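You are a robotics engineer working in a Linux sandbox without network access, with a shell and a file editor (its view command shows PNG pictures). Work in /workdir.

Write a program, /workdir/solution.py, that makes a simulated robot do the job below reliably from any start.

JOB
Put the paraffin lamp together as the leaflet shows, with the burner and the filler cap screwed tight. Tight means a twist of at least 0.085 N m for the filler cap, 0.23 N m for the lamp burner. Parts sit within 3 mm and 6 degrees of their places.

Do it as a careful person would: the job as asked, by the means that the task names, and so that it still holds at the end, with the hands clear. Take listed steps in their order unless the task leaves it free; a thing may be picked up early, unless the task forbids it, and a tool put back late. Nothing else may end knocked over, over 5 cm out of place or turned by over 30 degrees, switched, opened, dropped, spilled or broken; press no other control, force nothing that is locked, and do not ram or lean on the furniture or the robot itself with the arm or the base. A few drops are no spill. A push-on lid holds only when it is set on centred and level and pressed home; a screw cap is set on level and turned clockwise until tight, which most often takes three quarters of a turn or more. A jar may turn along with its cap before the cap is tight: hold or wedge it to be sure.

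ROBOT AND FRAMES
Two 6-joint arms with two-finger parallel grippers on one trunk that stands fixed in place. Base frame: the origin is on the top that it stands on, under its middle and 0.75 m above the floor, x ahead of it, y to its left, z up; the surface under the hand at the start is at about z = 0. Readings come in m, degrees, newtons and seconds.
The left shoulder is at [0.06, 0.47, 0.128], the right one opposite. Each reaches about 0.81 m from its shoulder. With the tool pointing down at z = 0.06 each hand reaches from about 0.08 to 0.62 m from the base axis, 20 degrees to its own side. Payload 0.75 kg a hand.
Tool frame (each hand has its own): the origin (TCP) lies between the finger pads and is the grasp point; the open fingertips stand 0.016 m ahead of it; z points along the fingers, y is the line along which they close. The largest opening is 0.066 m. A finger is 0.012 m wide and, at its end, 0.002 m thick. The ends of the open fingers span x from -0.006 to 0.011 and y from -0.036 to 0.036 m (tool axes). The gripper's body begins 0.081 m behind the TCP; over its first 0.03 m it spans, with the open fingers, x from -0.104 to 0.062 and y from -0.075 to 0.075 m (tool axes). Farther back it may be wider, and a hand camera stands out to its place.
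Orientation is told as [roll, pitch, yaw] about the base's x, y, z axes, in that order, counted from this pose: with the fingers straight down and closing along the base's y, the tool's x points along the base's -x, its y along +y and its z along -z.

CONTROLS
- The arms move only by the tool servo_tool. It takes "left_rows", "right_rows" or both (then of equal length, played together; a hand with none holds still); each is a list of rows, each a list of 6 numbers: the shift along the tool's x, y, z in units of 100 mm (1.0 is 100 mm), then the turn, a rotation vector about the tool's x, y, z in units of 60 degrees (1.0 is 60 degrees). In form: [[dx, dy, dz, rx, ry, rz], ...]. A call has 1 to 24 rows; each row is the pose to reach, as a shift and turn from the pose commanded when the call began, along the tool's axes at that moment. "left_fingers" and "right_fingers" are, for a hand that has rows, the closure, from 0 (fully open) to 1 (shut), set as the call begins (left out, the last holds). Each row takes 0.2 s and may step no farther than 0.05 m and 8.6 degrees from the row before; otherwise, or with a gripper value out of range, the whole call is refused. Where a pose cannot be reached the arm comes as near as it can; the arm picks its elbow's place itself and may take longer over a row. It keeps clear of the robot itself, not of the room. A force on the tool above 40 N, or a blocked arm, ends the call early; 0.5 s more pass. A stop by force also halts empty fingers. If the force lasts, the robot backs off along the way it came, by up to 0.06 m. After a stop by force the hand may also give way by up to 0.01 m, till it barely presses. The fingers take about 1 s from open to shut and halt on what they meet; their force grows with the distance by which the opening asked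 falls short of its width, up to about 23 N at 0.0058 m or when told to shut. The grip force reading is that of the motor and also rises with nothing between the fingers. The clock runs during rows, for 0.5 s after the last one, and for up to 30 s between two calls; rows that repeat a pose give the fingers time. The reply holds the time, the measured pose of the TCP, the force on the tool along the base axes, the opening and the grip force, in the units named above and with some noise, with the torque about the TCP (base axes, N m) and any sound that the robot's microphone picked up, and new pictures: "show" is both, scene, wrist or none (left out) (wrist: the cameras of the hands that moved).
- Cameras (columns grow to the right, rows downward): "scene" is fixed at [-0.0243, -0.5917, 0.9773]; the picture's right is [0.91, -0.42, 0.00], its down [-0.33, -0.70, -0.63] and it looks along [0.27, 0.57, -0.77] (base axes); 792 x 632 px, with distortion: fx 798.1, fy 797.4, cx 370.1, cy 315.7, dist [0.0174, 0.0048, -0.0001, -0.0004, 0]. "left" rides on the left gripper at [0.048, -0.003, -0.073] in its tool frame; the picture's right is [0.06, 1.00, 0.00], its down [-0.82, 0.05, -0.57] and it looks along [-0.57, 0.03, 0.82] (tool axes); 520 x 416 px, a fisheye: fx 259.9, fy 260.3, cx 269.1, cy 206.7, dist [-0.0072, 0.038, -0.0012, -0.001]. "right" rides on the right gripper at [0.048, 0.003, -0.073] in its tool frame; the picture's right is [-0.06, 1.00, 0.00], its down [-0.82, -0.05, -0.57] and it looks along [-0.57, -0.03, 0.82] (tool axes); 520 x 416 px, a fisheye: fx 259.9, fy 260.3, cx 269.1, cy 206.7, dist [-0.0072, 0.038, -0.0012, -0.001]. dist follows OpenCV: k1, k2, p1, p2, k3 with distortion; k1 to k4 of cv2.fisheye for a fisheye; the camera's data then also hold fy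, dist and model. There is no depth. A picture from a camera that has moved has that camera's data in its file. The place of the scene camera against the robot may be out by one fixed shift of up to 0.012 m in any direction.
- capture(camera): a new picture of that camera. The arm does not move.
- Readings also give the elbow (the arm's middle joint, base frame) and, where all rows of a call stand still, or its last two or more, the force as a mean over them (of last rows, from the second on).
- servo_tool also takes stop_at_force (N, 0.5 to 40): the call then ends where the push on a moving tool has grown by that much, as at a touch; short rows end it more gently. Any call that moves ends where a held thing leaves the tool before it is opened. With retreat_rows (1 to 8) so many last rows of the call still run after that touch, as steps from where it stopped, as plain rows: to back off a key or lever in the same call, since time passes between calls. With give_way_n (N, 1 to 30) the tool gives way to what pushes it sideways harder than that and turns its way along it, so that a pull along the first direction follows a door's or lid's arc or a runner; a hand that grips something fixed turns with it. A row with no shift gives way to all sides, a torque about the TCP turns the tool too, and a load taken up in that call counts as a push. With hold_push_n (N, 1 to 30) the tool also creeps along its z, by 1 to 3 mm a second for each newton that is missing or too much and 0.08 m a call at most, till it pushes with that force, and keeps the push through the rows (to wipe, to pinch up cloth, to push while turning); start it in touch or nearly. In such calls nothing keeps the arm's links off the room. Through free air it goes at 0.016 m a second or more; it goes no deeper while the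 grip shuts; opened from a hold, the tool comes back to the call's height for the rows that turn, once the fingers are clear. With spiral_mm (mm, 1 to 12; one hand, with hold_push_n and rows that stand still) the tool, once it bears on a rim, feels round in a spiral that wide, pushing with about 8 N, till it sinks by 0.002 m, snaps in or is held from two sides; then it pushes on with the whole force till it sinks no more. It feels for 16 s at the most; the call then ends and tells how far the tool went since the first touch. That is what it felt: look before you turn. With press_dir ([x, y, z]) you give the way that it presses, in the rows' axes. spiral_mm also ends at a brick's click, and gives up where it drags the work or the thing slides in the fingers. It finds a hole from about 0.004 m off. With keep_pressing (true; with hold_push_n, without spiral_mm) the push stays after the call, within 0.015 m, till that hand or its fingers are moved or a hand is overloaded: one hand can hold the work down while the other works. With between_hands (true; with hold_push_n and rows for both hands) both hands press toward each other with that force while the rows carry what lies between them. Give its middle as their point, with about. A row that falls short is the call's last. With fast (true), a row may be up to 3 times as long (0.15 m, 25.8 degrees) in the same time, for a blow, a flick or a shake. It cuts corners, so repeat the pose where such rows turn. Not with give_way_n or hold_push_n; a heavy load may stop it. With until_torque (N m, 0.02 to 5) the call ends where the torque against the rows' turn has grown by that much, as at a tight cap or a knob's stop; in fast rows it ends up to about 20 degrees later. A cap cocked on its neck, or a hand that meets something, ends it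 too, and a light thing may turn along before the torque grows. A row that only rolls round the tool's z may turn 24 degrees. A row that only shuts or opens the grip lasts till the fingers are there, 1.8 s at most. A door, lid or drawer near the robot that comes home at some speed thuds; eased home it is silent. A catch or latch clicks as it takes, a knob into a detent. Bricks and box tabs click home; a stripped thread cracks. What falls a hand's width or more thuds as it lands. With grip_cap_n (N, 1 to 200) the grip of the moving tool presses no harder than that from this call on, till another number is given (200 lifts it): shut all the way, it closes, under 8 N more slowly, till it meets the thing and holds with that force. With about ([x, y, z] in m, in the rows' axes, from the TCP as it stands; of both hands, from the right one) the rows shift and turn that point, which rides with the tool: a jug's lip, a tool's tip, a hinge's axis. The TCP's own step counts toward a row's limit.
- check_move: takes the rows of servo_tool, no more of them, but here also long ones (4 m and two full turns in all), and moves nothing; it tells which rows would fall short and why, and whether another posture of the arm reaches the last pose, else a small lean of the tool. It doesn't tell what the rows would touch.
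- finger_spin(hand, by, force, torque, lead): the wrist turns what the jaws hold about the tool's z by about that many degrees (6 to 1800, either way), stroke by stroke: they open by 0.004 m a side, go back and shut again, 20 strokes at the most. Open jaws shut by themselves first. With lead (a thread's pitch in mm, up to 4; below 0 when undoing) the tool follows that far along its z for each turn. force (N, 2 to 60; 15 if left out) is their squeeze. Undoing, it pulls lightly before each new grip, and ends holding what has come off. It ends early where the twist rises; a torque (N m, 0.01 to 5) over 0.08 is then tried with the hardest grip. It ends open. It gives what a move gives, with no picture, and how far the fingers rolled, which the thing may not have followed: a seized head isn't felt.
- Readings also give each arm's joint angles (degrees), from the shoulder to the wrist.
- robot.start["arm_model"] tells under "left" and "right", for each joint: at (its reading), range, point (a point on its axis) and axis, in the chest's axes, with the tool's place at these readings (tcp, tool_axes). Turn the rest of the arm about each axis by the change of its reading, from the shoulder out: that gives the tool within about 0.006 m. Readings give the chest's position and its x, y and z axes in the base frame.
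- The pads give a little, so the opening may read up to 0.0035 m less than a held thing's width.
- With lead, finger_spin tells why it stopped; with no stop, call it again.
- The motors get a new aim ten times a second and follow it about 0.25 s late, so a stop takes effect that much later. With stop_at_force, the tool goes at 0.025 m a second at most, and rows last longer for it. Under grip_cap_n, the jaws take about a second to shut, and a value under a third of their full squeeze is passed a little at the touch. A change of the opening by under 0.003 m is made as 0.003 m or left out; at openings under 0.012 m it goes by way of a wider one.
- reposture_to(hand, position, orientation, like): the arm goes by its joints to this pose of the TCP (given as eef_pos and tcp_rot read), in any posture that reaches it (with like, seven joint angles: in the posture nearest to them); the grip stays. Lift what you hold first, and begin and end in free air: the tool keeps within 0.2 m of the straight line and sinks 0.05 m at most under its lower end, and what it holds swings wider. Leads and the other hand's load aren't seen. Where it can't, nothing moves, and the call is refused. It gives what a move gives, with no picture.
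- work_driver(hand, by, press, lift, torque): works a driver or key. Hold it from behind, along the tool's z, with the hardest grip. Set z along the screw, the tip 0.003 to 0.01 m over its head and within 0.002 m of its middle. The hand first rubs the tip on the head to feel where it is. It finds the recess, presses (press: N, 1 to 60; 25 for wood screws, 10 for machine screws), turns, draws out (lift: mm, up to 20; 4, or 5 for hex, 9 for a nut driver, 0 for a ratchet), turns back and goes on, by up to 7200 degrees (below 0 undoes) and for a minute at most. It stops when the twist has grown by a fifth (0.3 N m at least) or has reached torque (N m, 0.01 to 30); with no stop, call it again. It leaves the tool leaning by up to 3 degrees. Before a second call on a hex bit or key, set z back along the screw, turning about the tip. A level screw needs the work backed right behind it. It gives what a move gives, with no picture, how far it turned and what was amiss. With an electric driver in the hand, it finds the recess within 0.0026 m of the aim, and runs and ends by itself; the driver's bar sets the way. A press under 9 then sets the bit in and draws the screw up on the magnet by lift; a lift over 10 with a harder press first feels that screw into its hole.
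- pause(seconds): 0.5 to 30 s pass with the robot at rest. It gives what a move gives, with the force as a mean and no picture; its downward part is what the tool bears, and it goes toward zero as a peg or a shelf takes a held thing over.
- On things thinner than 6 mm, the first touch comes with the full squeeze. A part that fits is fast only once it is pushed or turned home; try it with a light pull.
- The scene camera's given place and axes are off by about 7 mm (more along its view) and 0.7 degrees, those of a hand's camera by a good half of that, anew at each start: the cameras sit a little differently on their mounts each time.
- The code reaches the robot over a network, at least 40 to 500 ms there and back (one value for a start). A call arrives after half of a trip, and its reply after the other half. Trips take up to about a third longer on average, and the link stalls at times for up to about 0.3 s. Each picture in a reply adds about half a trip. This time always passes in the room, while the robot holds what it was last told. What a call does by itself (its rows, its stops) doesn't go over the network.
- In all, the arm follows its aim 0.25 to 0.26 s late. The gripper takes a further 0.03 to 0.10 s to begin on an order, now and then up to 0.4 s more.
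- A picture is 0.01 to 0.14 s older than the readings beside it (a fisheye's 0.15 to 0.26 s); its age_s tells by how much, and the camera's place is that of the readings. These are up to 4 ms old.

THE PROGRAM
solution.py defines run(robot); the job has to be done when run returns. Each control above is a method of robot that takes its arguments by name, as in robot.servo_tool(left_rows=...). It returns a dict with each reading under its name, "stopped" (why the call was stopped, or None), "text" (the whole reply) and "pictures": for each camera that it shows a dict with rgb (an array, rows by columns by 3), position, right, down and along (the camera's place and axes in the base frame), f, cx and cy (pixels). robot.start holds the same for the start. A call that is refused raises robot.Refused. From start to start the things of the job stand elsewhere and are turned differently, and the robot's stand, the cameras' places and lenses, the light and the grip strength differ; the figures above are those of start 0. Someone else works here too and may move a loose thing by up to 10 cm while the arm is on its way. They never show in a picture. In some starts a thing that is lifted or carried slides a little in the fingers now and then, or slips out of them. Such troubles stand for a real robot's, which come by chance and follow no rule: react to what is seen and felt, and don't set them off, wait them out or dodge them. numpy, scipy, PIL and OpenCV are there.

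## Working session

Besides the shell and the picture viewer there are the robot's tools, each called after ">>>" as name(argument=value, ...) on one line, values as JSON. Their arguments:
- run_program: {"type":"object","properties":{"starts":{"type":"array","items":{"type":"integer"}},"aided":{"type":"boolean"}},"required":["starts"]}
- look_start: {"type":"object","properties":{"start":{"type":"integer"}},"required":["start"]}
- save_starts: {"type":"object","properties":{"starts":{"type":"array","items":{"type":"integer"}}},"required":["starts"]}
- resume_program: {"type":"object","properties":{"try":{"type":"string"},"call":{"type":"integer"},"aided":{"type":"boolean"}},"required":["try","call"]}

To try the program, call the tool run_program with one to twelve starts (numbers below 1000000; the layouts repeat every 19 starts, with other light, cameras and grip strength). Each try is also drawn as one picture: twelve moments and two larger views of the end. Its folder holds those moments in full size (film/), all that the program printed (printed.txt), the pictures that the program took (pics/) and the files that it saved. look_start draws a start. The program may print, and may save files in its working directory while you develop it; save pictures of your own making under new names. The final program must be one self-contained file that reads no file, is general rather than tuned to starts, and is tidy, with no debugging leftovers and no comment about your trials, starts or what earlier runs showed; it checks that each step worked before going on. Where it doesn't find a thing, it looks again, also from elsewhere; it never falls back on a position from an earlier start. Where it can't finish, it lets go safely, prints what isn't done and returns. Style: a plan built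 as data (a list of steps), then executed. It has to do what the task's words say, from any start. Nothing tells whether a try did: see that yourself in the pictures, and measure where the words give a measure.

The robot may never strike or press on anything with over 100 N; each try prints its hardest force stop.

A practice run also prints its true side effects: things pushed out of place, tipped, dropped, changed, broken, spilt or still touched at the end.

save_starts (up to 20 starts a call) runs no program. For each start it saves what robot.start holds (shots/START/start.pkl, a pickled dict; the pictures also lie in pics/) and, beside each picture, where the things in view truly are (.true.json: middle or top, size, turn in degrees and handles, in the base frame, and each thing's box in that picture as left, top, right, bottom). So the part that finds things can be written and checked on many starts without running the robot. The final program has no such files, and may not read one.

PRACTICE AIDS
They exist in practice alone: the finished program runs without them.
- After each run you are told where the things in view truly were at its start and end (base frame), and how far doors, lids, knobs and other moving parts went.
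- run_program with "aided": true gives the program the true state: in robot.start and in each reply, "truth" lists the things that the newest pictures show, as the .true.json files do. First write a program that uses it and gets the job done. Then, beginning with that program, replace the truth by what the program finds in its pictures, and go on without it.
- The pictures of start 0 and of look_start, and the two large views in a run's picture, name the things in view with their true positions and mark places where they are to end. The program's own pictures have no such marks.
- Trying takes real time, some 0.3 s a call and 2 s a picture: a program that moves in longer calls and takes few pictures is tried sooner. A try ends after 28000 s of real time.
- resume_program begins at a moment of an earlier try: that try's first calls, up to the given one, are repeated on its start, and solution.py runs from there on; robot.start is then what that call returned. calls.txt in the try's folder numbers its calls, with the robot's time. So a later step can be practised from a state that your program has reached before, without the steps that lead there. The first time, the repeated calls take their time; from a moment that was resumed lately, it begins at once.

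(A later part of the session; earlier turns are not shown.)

```bash
cd /workdir && cat mk.sh && wc -l src/* && cat src/90_skills.py
```

```text
#!/bin/sh
# ./mk.sh [dbg]  builds solution.py from src/ (with dev/dbg.py appended if asked)
cd /workdir; cat src/*.py > solution.py; for x in "$@"; do cat dev/$x.py >> solution.py; done; python3 -c "import solution"
  119 src/10_geom.py
  105 src/20_kin.py
  161 src/30_shapes.py
   36 src/35_robot_shapes.py
   28 src/37_part_shapes.py
  237 src/40_view.py
  106 src/45_belief.py
  260 src/50_find.py
   76 src/55_parts.py
  135 src/60_arm.py
  240 src/70_room.py
  186 src/80_planner.py
  356 src/90_skills.py
 2045 total


# ---------------------------------------------------------------- the plan

# Heights are in mm. `seat` is where the part's foot ends on the font, `stops` are the heights above the seat at
# which it is lined up on the way down, and `rest` is how far above the seat it stays until it is screwed.
PutOn = namedtuple("PutOn", "part seat stops rest")
# `tips` is the fingertips' height above the part's foot, and `sink` how far they may slide down before they could
# rub on the font. `press` keeps the font from turning (N), and `twist` is the least at which the part is tight (N m).
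Screw = namedtuple("Screw", "part seat tips sink press twist")

PLAN = [
    PutOn("filler cap", (52, 0, 109), (26, 15), 5),
    Screw("filler cap", (52, 0, 109), 6, 4, 4, 0.085),
    PutOn("wick", (0, 0, 108), (72, 61, 50, 14), 0),
    PutOn("burner", (0, 0, 108), (72, 48, 37, 13), 4),
    Screw("burner", (0, 0, 108.3), 39, 12, 12, 0.23),
    PutOn("flame spreader", (0, 0, 145), (35, 24, 13), 0),
    PutOn("shade ring", (0, 0, 142), (54, 20, 9), 0),
    PutOn("chimney", (0, 0, 142), (54, 20, 9), 0),
    PutOn("shade", (0, 0, 161), (130, 62, 14, 4), 0),
]


class Gauge:
    """Follows the twist while a part is screwed on; the wrist's own friction is what it reads most of the time.

    A stroke binds where the twist is well over the one asked for; short strokes in fresh grips must confirm that.
    """

    def __init__(self, step):
        self.step, self.press, self.readings = step, step.press, []
        self.turned, self.binds = 0.0, 0

    def stroke(self, arm, span, height):
        """Turn the part, gripped at this height, by up to an angle; returns how far the hand has turned."""
        step, turned, twists, sunk = self.step, 0.0, [0.0], 0.0
        span, stride = min(span, 38 * DEG) if self.binds else span, 3 if self.binds or not self.turned else 20
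        firm = 1.25 if self.turned < 1200 * DEG else 1.05
        arm.press(self.press)
        while span - turned > 2 * DEG and sunk < step.sink and twists[-1] < firm:
            turn = min(span - turned, stride * DEG)
            self.readings.append(arm.roll(turn))
            twists.append((self.readings[-1] - min(np.median(self.readings), 0.08)) / step.twist)
            turned, sunk = turned + turn, (height - arm.pose.p[2]) / MM
            stride = 7 if self.binds or twists[-1] * step.twist > 0.06 else 20
        arm.relax()
        if sunk < step.sink:
            self.binds = self.binds + (twists[-1] >= firm) if max(twists) > 0.6 else 0
        self.press = np.clip(self.press + (sunk < step.sink / 2) - (sunk > step.sink), step.press - 3, step.press + 1)
        self.turned += turned
        return turned


class Fitter:
    """Carries out the steps of the plan."""

    PATIENCE = 6

    def __init__(self, robot):
        self.room = Room(robot)
        self.belief, self.lamp = self.room.belief, self.room.lamp
        self.grip, self.origin, self.tried = None, None, []
        self.mishaps = Trouble, robot.Refused, np.linalg.LinAlgError

    def seat(self, step, height=0.0):
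        return self.lamp.pose * Pose((step.seat + EZ * height) * MM)

    def misfit(self, step, part, height):
        """How far the part is beside and above a height over its seat (mm), and how much it leans (degrees)."""
        pose = self.seat(step, height).inv() * part.pose
        return norm(pose.p[:2]) / MM, pose.p[2] / MM, angle(pose.z, EZ) / DEG

    def see(self, views, body, shift, turn):
        """Follow a body that may have moved a little (mm, degrees) in these pictures."""
        if body is self.lamp:
            self.belief.loosen(body, spread([shift, shift, 0.1], [0.1, 0.1, turn]))
        else:
            self.belief.loosen(body, spread(shift, turn, body.state.R @ body.middle))
        support = self.room.fit(views, body)
        if support is not None and support < 0.3:
            self.belief.loosen(body, spread([5, 5, 1] if body is self.lamp else 4, [1, 1, 5] if body is self.lamp else 6))
            support = self.room.fit(views, body)
        if not support or support < 0.3:
            raise Trouble(f"the {body.name} isn't where it should be")

    def pick(self, carry):
        """Take the part and lift it; tells False instead if a close look shows it the other way round."""
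        room, part, arm, grip = self.room, carry.part, carry.arm, carry.grip
        planned = part.pose
        hold = planned.inv() * carry.taking
        room.go(arm, arm.solve(backed(carry.taking, LOOK_BACK)), grip.width + PLAY)
        for back in (25 * MM, 0):
            view = room.view(arm)
            room.fit([view], room.board)
            room.check(view)
            self.see([view], part, 1, 0.5)
            if norm(part.pose.p - planned.p) > 15 * MM:
                raise Trouble(f"the {part.name} has moved")
            if part.reverse([view], room.things(part)):
                self.belief.reset(part, resting(part, room.board, 3))
                return False
            goal = backed(aligned(planned, part.pose) * hold, back)
            arm.glide(goal)
        arm.settle(goal, MM)
        arm.shut(part.squeeze)
        if not -5 * MM < arm.opening - grip.width < 3 * MM:
            raise Trouble(f"the fingers missed the {part.name}")
        seen, self.origin = arm.pose.inv() * part.pose, part.pose
        part.state, part.parent, arm.held, self.grip = aligned(seen, grip.tool.inv()), arm, part, grip
        self.belief.reset(part, spread(1.5, 2, PADS - part.state.p))
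        arm.glide(arm.pose.shifted(EZ * carry.start.lift), learn=False)
        self.see([room.view(arm)], part, 0.5, 1)
        return True

    def steer(self, arm, pose, settle=True):
        """Bring the held part onto this pose."""
        goal = aligned(arm.held.pose, pose) * arm.held.state.inv()
        arm.glide(goal, 0.3 if norm(goal.p - arm.pose.p) > 25 * MM else 0.12, learn=False)
        if settle:
            arm.settle(goal)

    def release(self, arm, onto=None):
        part = arm.held
        arm.relax()
        arm.open(self.grip.width + PLAY)
        part.state, part.parent, arm.held = (onto.pose.inv() if onto else Pose()) * part.pose, onto, None
        self.belief.reset(part, spread(1.2, 1.5, part.state.R @ part.middle))
        arm.glide(backed(arm.pose, 15 * MM), 0.15, learn=False)
        arm.glide(backed(arm.pose, 45 * MM), 0.5)

    def leave(self, carry):
        """Set the held part down on the table."""
        room, arm, part = self.room, carry.arm, carry.part
        room.go(arm, arm.solve(carry.leaving.shifted(EZ * LIFT)))
        for height in (8 * MM, -1.5 * MM):
            view = room.view(arm)
            room.fit([view], room.board)
            with suppress(Trouble):
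                self.see([view], part, 0.5, 1)
            self.steer(arm, carry.end.pose.shifted(EZ * height), height > 0)
        self.release(arm)
        self.see([room.view(arm)], part, 2, 2)
        self.belief.reset(part, resting(part, room.board, 3))

    def watch(self, arm, postures, target):
        """Have the other hand look on from the side, or else the scene camera; returns the eyes to use."""
        room, other = self.room, self.room.other(arm)
        try:
            room.go(other, vantage(room, other, arm, postures + [arm.q], target), WIDEST)
        except Trouble:
            room.visit(other, PARK)
            return [arm, None]
        return [arm, other]

    def look(self, eyes, part, doubt=0):
        """Follow the lamp and the part; with doubt (mm), the hands may be that far from where they seem to be."""
        views, shift = [self.room.view(eye) for eye in eyes], 1 if doubt else 0.5
        for body, turn, arms in ((self.lamp, shift, self.room.arms), (part, 1.5 * shift, eyes[:1])):
            for arm in arms:
                self.belief.doubt(arm, doubt)
            self.see(views, body, shift, turn)

    def lower(self, step, arm, eyes, aside):
        """Lead the held part down onto its seat; tells whether it went in."""
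        part = arm.held
        for height in step.stops:
            self.steer(arm, self.seat(step, height).shifted(aside), False)
            for _ in range(3):
                self.look(eyes, part)
                beside, above, lean = self.misfit(step, part, height)
                if above > 5 and height < step.stops[0]:
                    return False
                self.steer(arm, self.seat(step, height).shifted(aside))
                if beside < 2 and lean < 2.5:
                    break
        for last in (False, False, True):
            self.steer(arm, self.seat(step, step.rest - 2.5).shifted(aside), False)
            self.look(eyes, part)
            if last or self.misfit(step, part, 0)[0] < 1.5:
                return self.sits(step, part, step.rest)
            self.steer(arm, self.seat(step, step.rest + 3).shifted(aside))

    def sits(self, step, part, height, high=3):
        beside, above, lean = self.misfit(step, part, height)
        return beside < 2.8 and above < high and lean < max(4.5, 0.11 / part.solids[0].size)

    def choose(self, step, part):
        """The next carry, and whether it ends on the seat; a part that is hemmed in is first given room."""
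        planner, above = Planner(self.room, part, self.tried), self.seat(step, step.stops[0]).p[2]
        start = Site(planner, part.pose, max(LIFT, above - part.pose.p[2]) if part.pose.p[2] > 0.08 else LIFT)
        seat = Site(planner, self.seat(step, step.rest), (step.stops[0] - step.rest) * MM)
        cost, carry = planner.toward(start, seat)
        if cost == np.inf:
            near = [other for other in self.room.parts.values()
                    if other.state and gaps(part.pose(part.points), placed([other])).min() < 0.09]
            cost, carry = cheapest([(0, other) for other in near],
                                   lambda _, other: Planner(self.room, other, self.tried).aside())
        if cost == np.inf:
            raise Trouble(f"no hand can bring the {part.name} to its place")
        self.tried += [carry.taking, carry.leaving]
        return carry, carry.end is seat

    def put_on(self, step):
        room, part = self.room, self.room.parts[step.part]
        for _ in range(6):
            room.park()
            if not part.state:
                raise Trouble(f"the {part.name} is not in sight")
            view = room.view()
            room.fit([view], room.board)
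            room.check(view)
            carry, last = self.choose(step, part)
            if self.pick(carry):
                if last:
                    return self.insert(step, part, carry)
                self.leave(carry)
        raise Trouble(f"the {part.name} doesn't come to hand")

    def insert(self, step, part, carry):
        room, arm = self.room, carry.arm
        ways = carry.end.ways(carry.leaving)
        hover = aligned(ways[1] * part.state, self.seat(step, step.stops[0] + 5)) * part.state.inv()
        room.go(arm, arm.solve(hover if arm.solve(hover) is not None else ways[1]))
        self.see([room.view(arm), room.view()], self.lamp, 1.5, 1.5)
        eyes = self.watch(arm, [arm.solve(ways[i], 8 * DEG) for i in (1, 0, 2)], self.seat(step, step.stops[1]).p)
        for doubt, *aside in ((3, 0, 0), (5, 0, 0), (3, 0.8, 0), (3, -0.4, 0.7), (3, -0.4, -0.7)):
            self.look(eyes, part, doubt)
            if self.lower(step, arm, eyes, np.r_[aside, 0] * MM):
                break
            arm.glide(arm.pose.shifted(EZ * (self.seat(step, step.stops[0]).p - part.pose.p)), learn=False)
        else:
            raise Trouble(f"the {part.name} doesn't go in")
        self.release(arm, self.lamp)
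        self.look(eyes, part)
        if not self.sits(step, part, step.rest):
            raise Trouble(f"the {part.name} doesn't sit right")
        if not step.rest:
            self.join(part)

    def join(self, part):
        """From now on the part belongs to the lamp."""
        pose = part.state
        self.lamp.solids = self.lamp.solids + [solid.moved(aligned(pose, Pose(pose.p))) for solid in part.solids]
        del self.room.parts[part.name]

    def stroke(self, step, part, width):
        """The arm that can turn the part farthest in one go, and the tool's poses on the seat, 5 degrees apart."""
        best = None, []
        for arm in self.room.arms:
            space, holds, last = self.room.space(arm, but=[part], beside=[]), [], None
            for heading in np.arange(720, 0, -5) * DEG:
                hold = Pose(EZ * (step.tips + 15.5) * MM, rz(heading) @ DOWN)
                q = arm.solve(self.seat(step, 5) * hold, slack=-5 * DEG)
                if q is None or space.clearance(q, width)[0] < 6 * MM or holds and travel(q, last) > 0.03:
                    holds = []
                else:
                    holds, last = holds + [hold], q
                    best = (arm, holds) if len(best[1]) < len(holds) < 52 else best
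        if len(best[1]) < 9:
            raise Trouble(f"no hand can turn the {part.name}")
        return best

    def screw(self, step):
        room, part = self.room, self.room.parts[step.part]
        if not part.parent or self.misfit(step, part, 0)[0] > 6:
            self.put_on(PLAN[PLAN.index(step) - 1])
        width = part.pinches[0, 2]
        arm, holds = self.stroke(step, part, width + 10 * MM)
        postures = [arm.solve(self.seat(step, 5) * hold) for hold in holds]
        eyes = self.watch(arm, [postures[0], postures[len(holds) // 2], *postures[::-4]], self.seat(step, 15).p)
        room.go(arm, arm.solve(self.seat(step, 45) * holds[0]), width + 10 * MM)
        gauge = Gauge(step)
        self.look(eyes, part)
        while gauge.binds < (3 if self.misfit(step, part, 0)[1] < 1 else 5):
            if gauge.turned > 1800 * DEG:
                raise Trouble(f"the {part.name} doesn't get tight")
            # The pads' middle lies off the wrist's axis: they grip best there, but only a short stroke allows it.
            hold = holds[0] * Pose([-PADS[0] if gauge.binds else 0, 0, 0])
            goal = self.lamp.pose * Pose(np.r_[part.state.p[:2], max(part.state.p[2], step.seat[2] * MM)]) * hold
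            arm.glide(goal)
            arm.settle(goal, 0.7 * MM)
            arm.shut(part.squeeze)
            if abs(arm.opening - width) > 4 * MM:
                raise Trouble(f"the fingers missed the {part.name}")
            turned = gauge.stroke(arm, 5 * DEG * (len(holds) - 1), goal.p[2])
            arm.open(width + 10 * MM)
            clear = goal.p + 2 * part.middle + EZ * (3 - step.tips) * MM
            arm.glide(arm.pose.shifted(EZ * (clear - arm.pose.p)), learn=False)
            arm.roll(-turned)
            part.state = Pose(part.state(part.middle) - part.middle)
            self.belief.reset(part, spread([0.3, 0.3, 1], 0.1))
            self.look(eyes, part)
        arm.glide(backed(arm.pose, 35 * MM), learn=False)
        if not self.sits(step, part, 0, high=2):
            raise Trouble(f"the {part.name} is stuck before its seat")
        self.join(part)

    def lose(self, arm, step):
        """Take a part that has slipped from the fingers to lie right below them."""
        part, arm.held = arm.held, None
        if part.name == step.part and self.misfit(step, part, 0)[0] < 8:
            part.state, part.parent = Pose(step.seat * np.array(MM)), self.lamp
        else:
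            part.state, part.parent = set_down(part, part.pose.R, part.pose(part.middle), self.room.board), None

    def let_go(self, step):
        """Set down what is held, and draw the hands back and up."""
        room = self.room
        for arm in room.arms:
            arm.sync()
        for arm in room.arms:
            if arm.held and arm.opening < max(self.grip.width - 9.5 * MM, 0.5 * MM):
                self.lose(arm, step)
            if arm.held:
                room.update(self.lamp)
                room.rise(arm)
                room.visit(room.other(arm), PARK)
                carry = Planner(room, arm.held, self.tried).rest_for(arm, self.grip, self.origin)
                self.tried.append(carry.leaving)
                self.leave(carry)
            if room.clutter and room.space(arm).clearance(arm.q, arm.opening)[0] < 10 * MM:
                arm.open(max(arm.opening + PLAY / 2, self.grip.width + PLAY if self.grip else 0))
                with suppress(Trouble):
                    arm.glide(backed(arm.pose, 50 * MM), learn=False)
            room.rise(arm)

    def run(self):
        """Do the steps in their order, looking afresh after any trouble; returns those left undone."""
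        room, todo, troubles, lost = self.room, list(PLAN), 0, True
        while todo and troubles < self.PATIENCE:
            step = todo[0]
            try:
                if lost:
                    self.let_go(step)
                    room.locate()
                    lost = False
                (self.screw if isinstance(step, Screw) else self.put_on)(step)
                todo, troubles, self.tried = todo[1:], 0, []
            except self.mishaps as trouble:
                print(f"{step.part}: {trouble}")
                troubles, lost = troubles + 1, True
        for _ in range(3):
            with suppress(*self.mishaps):
                self.let_go(step)
                room.park()
                break
        return todo


def run(robot):
    todo = Fitter(robot).run()
    for step in todo:
        print(f"Not done: {'screw tight' if isinstance(step, Screw) else 'put on'} the {step.part}")
    if not todo:
        print("The lamp is put together.")
```

```bash
cd /workdir && cat src/10_geom.py src/20_kin.py src/30_shapes.py src/35_robot_shapes.py src/37_part_shapes.py
```

```text
from collections import namedtuple
from contextlib import suppress
from functools import cache, cached_property
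from itertools import pairwise, product

import cv2
import numpy as np
from scipy import ndimage as ndi
from scipy.spatial import ConvexHull
from scipy.spatial.transform import Rotation

MM = 1e-3
DEG = np.pi / 180
EX, EY, EZ = np.eye(3)
DOWN = np.diag([-1.0, 1.0, -1.0])


# ---------------------------------------------------------------- geometry

def norm(v):
    return np.sqrt(np.square(v).sum(-1))


def unit(v):
    v = np.asarray(v, float)
    return v / (norm(v)[..., None] + 1e-12)


def wrap(a):
    return (a + np.pi) % (2 * np.pi) - np.pi


def rx(a):
    c, s = np.cos(a), np.sin(a)
    return np.array([[1, 0, 0], [0, c, -s], [0, s, c]])


def ry(a):
    c, s = np.cos(a), np.sin(a)
    return np.array([[c, 0, s], [0, 1, 0], [-s, 0, c]])


def rz(a):
    c, s = np.cos(a), np.sin(a)
    return np.array([[c, -s, 0], [s, c, 0], [0, 0, 1]])


def exp(v):
    return cv2.Rodrigues(np.array(v, float))[0]


def log(R):
    return Rotation.from_matrix(R).as_rotvec()


def swing(a, b):
    """The least rotation that turns direction a into direction b."""
    a, b = unit(a), unit(b)
    axis = np.cross(a, b)
    if norm(axis) < 1e-9:
        axis = np.cross(a, EX if abs(a[0]) < 0.9 else EY) * 1e-9
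    return exp(unit(axis * 1e6) * np.arctan2(norm(axis), a @ b))


def angle(a, b):
    return np.arccos(np.clip(unit(a) @ unit(b), -1, 1))


class Pose:
    """A rigid transform: position p and axes R."""

    def __init__(self, p=(0, 0, 0), R=None):
        self.p = np.array(p, float)
        self.R = np.eye(3) if R is None else np.array(R, float)

    def __mul__(self, other):
        return Pose(self.p + self.R @ other.p, self.R @ other.R)

    def __call__(self, points):
        return np.asarray(points, float) @ self.R.T + self.p

    @property
    def z(self):
        return self.R[:, 2]

    def inv(self):
        return Pose(-self.R.T @ self.p, self.R.T)

    def local(self, points):
        return (np.asarray(points, float) - self.p) @ self.R

    def shifted(self, d):
        return Pose(self.p + d, self.R)

    def nudged(self, d):
        """Shifted by d[:3] and turned about its origin by d[3:], in the outer axes."""
        return Pose(self.p + d[:3], exp(d[3:]) @ self.R)

    def to(self, other):
        return np.r_[other.p - self.p, log(other.R @ self.R.T)]


def aligned(pose, target):
    """The pose moved onto the target's origin and z axis, with the least turn."""
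    return Pose(target.p, swing(pose.z, target.z) @ pose.R)


def backed(tool, way):
    return tool.shifted(-tool.z * way)


def carried(J, lever):
    """Shifts and turns (the columns of J) as they move a point at the end of a lever."""
    return np.vstack([J[:3] + np.cross(J[3:].T, lever).T, J[3:]])


def tool_axes(heading, lean=0.0, spin=0.0):
    """Fingers leaning from straight down toward a heading, then rolled about themselves."""
    return rz(heading) @ ry(-lean) @ DOWN @ rz(spin)


# ---------------------------------------------------------------- arm kinematics

UPPER_ARM = np.array([0.05955, 0.0, 0.3])
FOREARM, HAND = 0.3, 0.1997
LOW = np.array([-170, -98, 28, -168, 14, -170]) * DEG
HIGH = np.array([170, 66, 172, 168, 122, 170]) * DEG


class Kinematics:
    """One arm as it is read, and as it truly stands once its errors are estimated.

    The state holds the errors: 6 joint offsets, the base's shift (3) and tilt (2), the stretch of the
    long links, and a shift (3) and turn (3) of the tool that hold only near the present posture.
    """

    SPREAD = np.r_[np.array([1.5, 0.8, 0.9, 3.5, 1.6, 3.5]) * DEG, 5 * MM, 5 * MM, 2 * MM, 0.35 * DEG, 0.35 * DEG,
                   2 * MM, [1 * MM] * 3, [0.2 * DEG] * 3]
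    PASSING = slice(12, 18)

    def __init__(self, shoulder, signs):
        self.shoulder, self.signs = shoulder, signs
        self.state, self.q = np.zeros(len(self.SPREAD)), np.zeros(6)

    def nudge(self, step):
        self.state = self.state + step

    def chain(self, q, e=np.zeros(len(SPREAD))):
        """The tool's pose, and a point on and the direction of each joint's axis."""
        q = q * self.signs
        A = rx(e[9]) @ ry(e[10]) @ rz(q[0])
        B = A @ ry(q[1])
        C = B @ ry(q[2])
        D = C @ rz(q[3])
        E = D @ ry(q[4])
        base = self.shoulder + e[6:9]
        elbow = base + B @ (UPPER_ARM + EZ * e[11])
        wrist = elbow + C[:, 2] * (FOREARM + e[11])
        axes = np.array([A[:, 2], B[:, 1], C[:, 1], D[:, 2], E[:, 1], E[:, 2]])
        return (Pose(wrist + E[:, 2] * HAND, E @ rz(q[5])),
                np.array([base, base, elbow, wrist, wrist, wrist]), axes * self.signs[:, None])

    def read(self, q):
        return self.chain(q)[0]

    def gravity(self, q):
        """Rough torque of the arm's weight on each joint."""
        tool, at, axes = self.chain(q)
        torque = np.zeros(6)
        for mass, centre, last in ((0.8, (at[1] + at[2]) / 2, 2), (0.75, (at[2] + at[3]) / 2, 3),
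                                   (1.0, (at[3] + tool.p) / 2, 6)):
            arm = centre - at[:last]
            torque[:last] += 9.81 * mass * (arm[:, 0] * axes[:last, 1] - arm[:, 1] * axes[:last, 0])
        return torque

    def true_chain(self, q):
        tool, at, axes = self.chain(q + self.state[:6], self.state)
        return tool.nudged(self.state[self.PASSING]), at, axes

    def tool(self, q):
        return self.true_chain(q)[0]

    @property
    def pose(self):
        return self.tool(self.q)

    def motion(self):
        """The tool's true pose, and how it shifts and turns with each error."""
        tool, at, axes = self.true_chain(self.q)
        J = np.zeros((6, len(self.state)))
        J[:3, :6], J[3:, :6] = np.cross(axes, tool.p - at).T, axes.T
        J[:3, 6:9] = np.eye(3)
        J[:3, 9:11], J[3:, 9:11] = np.cross([EX, EY], tool.p - at[0]).T, np.eye(3)[:, :2]
        J[:3, 11] = rz(self.q[0] * self.signs[0]) @ ry(self.q[1])[:, 2] + unit(at[3] - at[2])
        J[:, self.PASSING] = np.eye(6)
        return tool, {self: J}

    def solve_read(self, pose):
        """Joint readings at which the tool reads as this pose, or None."""
        w = pose.p - pose.z * HAND - self.shoulder
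        reach, upper = np.hypot(w[0], w[1]), norm(UPPER_ARM)
        c = (w @ w - upper ** 2 - FOREARM ** 2) / (2 * upper * FOREARM)
        if abs(c) >= 1:
            return None
        bend, crank = np.arccos(c), np.arctan2(UPPER_ARM[0], UPPER_ARM[2])
        q0 = np.arctan2(w[1], w[0])
        q1 = np.arctan2(reach, w[2]) - crank - np.arctan2(FOREARM * np.sin(bend), upper + FOREARM * c)
        M = (rz(q0) @ ry(q1 + bend + crank)).T @ pose.R
        return np.array([q0, q1, bend + crank, np.arctan2(M[1, 2], M[0, 2]), np.arccos(np.clip(M[2, 2], -1, 1)),
                         np.arctan2(M[2, 1], -M[2, 0])]) * self.signs

    def solve(self, pose, slack=0.0):
        """Joint readings that truly put the tool at this pose, or None beyond the limits."""
        q = self.solve_read(pose)
        for _ in range(4):
            if q is None:
                return None
            tool = self.tool(q)
            if norm(tool.p - pose.p) + 0.1 * np.abs(tool.R - pose.R).max() < 0.05 * MM:
                break
            q = self.solve_read(pose * tool.inv() * self.read(q))
        if q is None or np.any(q < LOW - slack) or np.any(q > HIGH + slack):
            return None
        return q


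# ---------------------------------------------------------------- solids

class Lathe:
    """A solid of revolution about z; its outline (r, z in mm) runs anticlockwise."""

    def __init__(self, tint, outline, at=(0, 0, 0)):
        self.tint, self.at = tint, np.array(at) * MM
        self.P = np.array(outline, float) * MM
        self.D = np.roll(self.P, -1, 0) - self.P
        self.N = unit(self.D[:, ::-1] * [1, -1])
        self.sharp = (self.N * np.roll(self.N, 1, 0)).sum(1) < np.cos(35 * DEG)
        (_, low), (radius, high) = self.P.min(0), self.P.max(0)
        self.middle, self.size = self.at + [0, 0, (low + high) / 2], np.hypot(radius, (high - low) / 2)
        self.table = None

    def moved(self, pose):
        return Lathe(self.tint, self.P / MM, pose(self.at) / MM)

    def hit(self, o, d):
        """How far each ray from o goes before it meets the surface."""
        o = o - self.at
        (r0, z0), (dr, dz) = self.P.T, self.D.T
        dz = np.where(np.abs(dz) < 1e-5, 1e-5, dz)
        e, f = r0 + dr / dz * (o[2] - z0), dr / dz * d[:, 2:]
        a = d[:, :1] ** 2 + d[:, 1:2] ** 2 - f * f + 1e-18
        b = o[0] * d[:, :1] + o[1] * d[:, 1:2] - e * f
        disc = b * b - a * (o[0] ** 2 + o[1] ** 2 - e * e)
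        root = np.sqrt(np.maximum(disc, 0))
        t = np.stack([-b - root, -b + root]) / a
        u = (o[2] + t * d[:, 2:] - z0) / dz
        return np.where((disc >= 0) & (u >= 0) & (u <= 1) & (t > 0), t, np.inf).min((0, 2))

    def edges(self, o, step):
        """Points and tangents of the creases and limbs that face an eye at o."""
        o = o - self.at
        rho = max(np.hypot(o[0], o[1]), 1e-9)
        where, turn, limb = [], [], []
        for i in np.flatnonzero(self.P[:, 0] > 0):
            (r, z), N = self.P[i], self.N[[i - 1, i]]
            n = int(max(2 * np.pi * r / step, 12))
            a = (np.arange(n) + 0.5) * 2 * np.pi / n
            front = N[:, :1] * (rho * np.cos(a) - r) + N[:, 1:] * (o[2] - z) > 0
            a = a[(front[0] != front[1]) | (self.sharp[i] & front[0])]
            where.append(np.full(len(a), float(i)))
            turn.append(a)
            limb.append(np.zeros(len(a), bool))
        for j in np.flatnonzero(self.N[:, 0] > 0.02):
            r, z = self.P[j]
            c = (r - self.N[j, 1] * (o[2] - z) / self.N[j, 0]) / rho
            if abs(c) < 1:
                n = int(max(1, norm(self.D[j]) / step + 0.5))
                where.append(np.tile(j + (np.arange(n) + 0.5) / n, 2))
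                turn.append(np.repeat([np.arccos(c), -np.arccos(c)], n))
                limb.append(np.ones(2 * n, bool))
        where, limb = np.concatenate(where), np.concatenate(limb)
        turn = np.concatenate(turn) + np.arctan2(o[1], o[0])
        i = where.astype(int)
        (r, z), along = (self.P[i] + (where - i)[:, None] * self.D[i]).T, unit(self.D[i])
        c, s = np.cos(turn), np.sin(turn)
        T = np.where(limb[:, None], np.c_[along[:, 0] * c, along[:, 0] * s, along[:, 1]], np.c_[-s, c, 0 * c])
        return np.c_[r * c, r * s, z] + self.at, T

    def surface(self, step):
        points = []
        for p, d in zip(self.P, self.D):
            n = int(norm(d) / step) + 1
            for r, z in p + d * np.arange(n)[:, None] / n:
                a = np.linspace(0, 2 * np.pi, int(2 * np.pi * r / step + 0.9), endpoint=False)
                points.append(np.c_[r * np.cos(a), r * np.sin(a), z + 0 * a])
        return np.vstack(points) + self.at

    def distance(self, X):
        """Signed distance of points from the surface."""
        if self.table is None:
            r, z = np.meshgrid(np.arange(240) * 0.5 * MM, np.arange(-80, 420) * 0.5 * MM, indexing="ij")
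            Q = np.stack([r, z], -1)[:, :, None] - self.P
            u = np.clip((Q * self.D).sum(-1) / (self.D ** 2).sum(1), 0, 1)
            gap = norm(Q - u[..., None] * self.D).min(-1)
            above = Q[..., 1] > 1e-7
            crosses = above != np.roll(above, -1, -1)
            inside = (crosses & (Q[..., 1] * self.D[:, 0] / (self.D[:, 1] + 1e-12) > Q[..., 0])).sum(-1) % 2 == 1
            self.table = np.where(inside, -gap, gap)
        X = X - self.at
        cell = np.c_[np.hypot(X[:, 0], X[:, 1]), X[:, 2] + 40 * MM] / (0.5 * MM)
        within = np.clip(cell, 0, np.array(self.table.shape) - 1)
        return self.table[tuple(np.rint(within).astype(int).T)] + norm(cell - within) * 0.4 * MM


class Convex:
    """The convex hull of some corners (mm)."""

    def __init__(self, tint, corners):
        self.tint, self.corners = tint, np.array(corners, float) * MM
        self.hull = ConvexHull(self.corners)
        self.planes = np.unique(self.hull.equations.round(7), axis=0)
        self.middle = (self.corners.min(0) + self.corners.max(0)) / 2
        self.size = norm(self.corners - self.middle).max()

    def moved(self, pose):
        return Convex(self.tint, pose(self.corners) / MM)

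    def hit(self, o, d):
        inside = 1.5 * MM * (self.tint == "robot") - (self.planes[:, :3] @ o + self.planes[:, 3])
        rate = d @ self.planes[:, :3].T
        t = inside / np.where(np.abs(rate) < 1e-12, 1e-12, rate)
        enter = np.where(rate < 0, t, -np.inf).max(1)
        leave = np.where(rate < 0, np.inf, t).min(1)
        return np.where((enter < leave) & (enter > 0), enter, np.inf)

    def edges(self, o, step):
        """Points and tangents of the silhouette, clockwise as the eye sees it."""
        front = self.hull.equations @ np.r_[o, 1] > 0
        lines = []
        for face, k in zip(*np.nonzero(front[:, None] & ~front[self.hull.neighbors])):
            a, b = self.corners[np.delete(self.hull.simplices[face], k)]
            lines.append((a, b) if np.cross(a - o, b - o) @ (self.middle - o) > 0 else (b, a))
        return along_lines(lines, step)

    def surface(self, step):
        points = []
        for a, b, c in self.corners[self.hull.simplices]:
            n = int(max(norm(b - a), norm(c - a), norm(c - b)) / step) + 1
            points += [a + (b - a) * i / n + (c - a) * j / n for i in range(n + 1) for j in range(n + 1 - i)]
        points = np.vstack([self.corners, points])
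        thinned = points[np.unique(np.rint(points / step), axis=0, return_index=True)[1]]
        return np.unique(np.vstack([self.corners, thinned]), axis=0)

    def distance(self, X):
        return (X @ self.planes[:, :3].T + self.planes[:, 3]).max(1)


class Lines:
    """Straight edges that hide nothing."""

    def __init__(self, lines):
        self.tint, self.lines, self.middle, self.size = "robot", lines, np.mean(lines, (0, 1)), 0.05

    def hit(self, o, d):
        return np.inf

    def edges(self, o, step):
        return along_lines(self.lines, step)


def box(xs, ys, zs, tint="robot"):
    return Convex(tint, [(x, y, z) for x in xs for y in ys for z in zs])


def tube(tint, inner, outer, low, high, at=(0, 0, 0)):
    return Lathe(tint, [(inner, low), (outer, low), (outer, high), (inner, high)], at)


def along_lines(lines, step):
    X, T = [np.zeros((0, 3))], [np.zeros((0, 3))]
    for a, b in lines:
        n = int(norm(b - a) / step)
        X.append(np.linspace(a, b, n + 2)[1:-1])
        T.append(np.tile(unit(b - a), (n, 1)))
    return np.vstack(X), np.vstack(T)


# ---------------------------------------------------------------- the robot's shape

FINGER = [(-2, 0, 15.5), (7.4, 0, 15.5), (-2, 2.7, 15.5), (7.4, 2.7, 15.5), (-24, 6, -43), (20.5, 6, -43),
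          (-24, 27, -43), (20, 27, -43)]
KNUCKLE = [(x, y, z) for x, z in ((-24, -43), (20.5, -43), (-30, -60), (30, -54), (-24, -82), (24, -82))
           for y in (6, 28)]
FINGERS = [(side, Convex("robot", np.array(piece) * [1, side, 1])) for side in (-1, 1) for piece in (FINGER, KNUCKLE)]
FINGER_LINES = np.array([[(-2.1, 0.2, 15.5), (-25, 6.4, -50.3)], [(-2.1, 0.4, 16.9), (7.3, 0.4, 17.1)],
                         [(8.3, 2.2, 15.5), (16.7, 19.2, -25)], [(-16.9, 7.1, -55.7), (1.5, 2.1, -3.1)],
                         [(2, 2.3, -3.4), (10.2, 5.6, -42)]]) * MM
PADS = np.array([2.7, 0, 13]) * MM
WIDEST = 66.1 * MM
PALM = [box((-36, 34), (-75, 75), (-122, -81)), box((-106, -36), (-25, 25), (-140, -81)),
        box((30, 64), (-16, 16), (-108, -79)), box((-36, 36), (-36, 36), (-225, -122))]
LINKS = [box((-30, 30), (-40, 40), (-35, 300)), box((-30, 80), (-45, 45), (0, 335)),
         Convex("robot", [(x, side * y, z) for x, y in ((105, 45), (45, 105), (-45, 105), (-205, 65))
                          for side in (-1, 1) for z in (-128, -105)]), box((-65, 65), (-65, 65), (-105, 25))]
# The robot refuses to bring a hand into this space around an arm's base.
KEEP_OUT = Lathe("robot", [(0, 0), (118, 0), (118, 78), (104, 92), (60, 92), (60, 150), (0, 150)])
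POST = [box((-50, 50), (-50, 50), (0, 85)),
        Convex("robot", [(x + back, y, z) for x in (-20, 20) for y in (-20, 20) for back, z in ((0, 85), (-150, 600))])]


def finger_solids(tool, opening):
    return [(solid, tool * Pose([0, side * opening / 2, 0])) for side, solid in FINGERS]


def link_solids(tool, at, axes):
    """Palm, forearm, upper arm and base, from the joints' points and axes."""
    y, fore, upper = axes[1], unit(at[3] - at[2]), unit(at[2] - at[1])
    upper = exp(y * -np.arctan2(UPPER_ARM[0], UPPER_ARM[2])) @ upper
    poses = [Pose(at[2], np.c_[np.cross(y, fore), y, fore]), Pose(at[1], np.c_[np.cross(y, upper), y, upper]),
             Pose(at[0]), Pose(at[0])]
    return [(solid, tool) for solid in PALM] + list(zip(LINKS, poses))


# ---------------------------------------------------------------- the shapes of the job's things

BOARD_TOP = 12 * MM
BOARD = [Convex("green", [(i * x, j * y, z) for i in (-1, 1) for j in (-1, 1)
                          for x, y, z in ((149.6, 369, 0), (150.2, 371, 10.2), (144, 365, 12))])]
HOLDER = [tube("wood", 6.5, 12.5, 12, 24, at=(-81, -250, 0))]
LEAFLET = [Convex("white", [(x + back, y, z) for x, z in ((-94, 5), (57, 268)) for y in (-214, 214) for back in (0, 3)]),
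           box((-96, 96), (-214, 214), (0, 4), "white")]
FONT = [Lathe("blue", [(0, 43), (16.7, 43), (34.6, 46.6), (55.3, 56.3), (65.4, 66.5), (70.2, 79.2), (71.1, 97),
                       (66.4, 108), (0, 108)]),
        Lathe("dark", [(0, 0), (63, 0), (63, 4.5), (44, 13), (25.4, 22.4), (16.7, 27.5), (16.7, 43), (0, 43)]),
        tube("brass", 17.4, 20.6, 108, 116), tube("brass", 6.4, 10.8, 108, 165),
        tube("brass", 4, 7.7, 108, 120.4, at=(52, 0, 0))]
CAP = [Lathe("brass", [(0, 11.3), (8.5, 11.3), (8.5, 0), (12.4, 0), (12.4, 13.2), (11.8, 14), (0, 14)])]
WICK = [tube("white", 11.8, 14.7, 20, 53.1), tube("brass", 12.3, 15, 0, 20)]
BURNER = [Lathe("brass", [(16.1, 13), (17.8, 9.4), (22.3, 9.4), (22.3, 0), (25.3, 0), (25.3, 31), (34, 31), (34, 34),
                          (28.9, 34), (28.9, 50.1), (26.1, 50.1), (26.1, 34.5), (16.1, 34.5)])]
SPREADER = [Lathe("brass", [(0, 0), (4.5, 0), (5.7, 2.3), (5.7, 20.3), (12, 20.3), (12, 32.2), (10.6, 35.4), (0, 35.4)])]
RING = [Lathe("brass", [(60.6, 16.3), (71, 16.3), (71, 28.4), (68.7, 28.4), (68.7, 18.5), (60.6, 18.5)]),
        tube("brass", 30, 34.4, 0, 11.3),
        *(Convex("brass", np.array([(x, y, z + up) for x, z in ((34, 6), (61, 15)) for y in (-2.5, 2.5)
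                                    for up in (0, 3)]) @ rz(turn * DEG).T) for turn in (30, 150, 270))]
CHIMNEY = [Lathe("glass", [(23.3, 0), (25.1, 0), (25.7, 23), (28.7, 35.5), (29.1, 45), (28.9, 54), (24.9, 66),
                           (20.1, 80.5), (19.9, 136), (17.8, 136), (18, 80), (26.8, 54), (26.8, 35), (23.3, 23)])]
SHADE = [Lathe("white", [(63.3, 0), (65.8, 0), (66.1, 13.5), (63.7, 28.4), (56.7, 44.1), (45.8, 55.7), (36.2, 61.4),
                         (29.8, 64.1), (29.8, 80), (26.6, 80), (26.6, 61.8), (42, 54), (54.5, 42), (61, 27)])]
```

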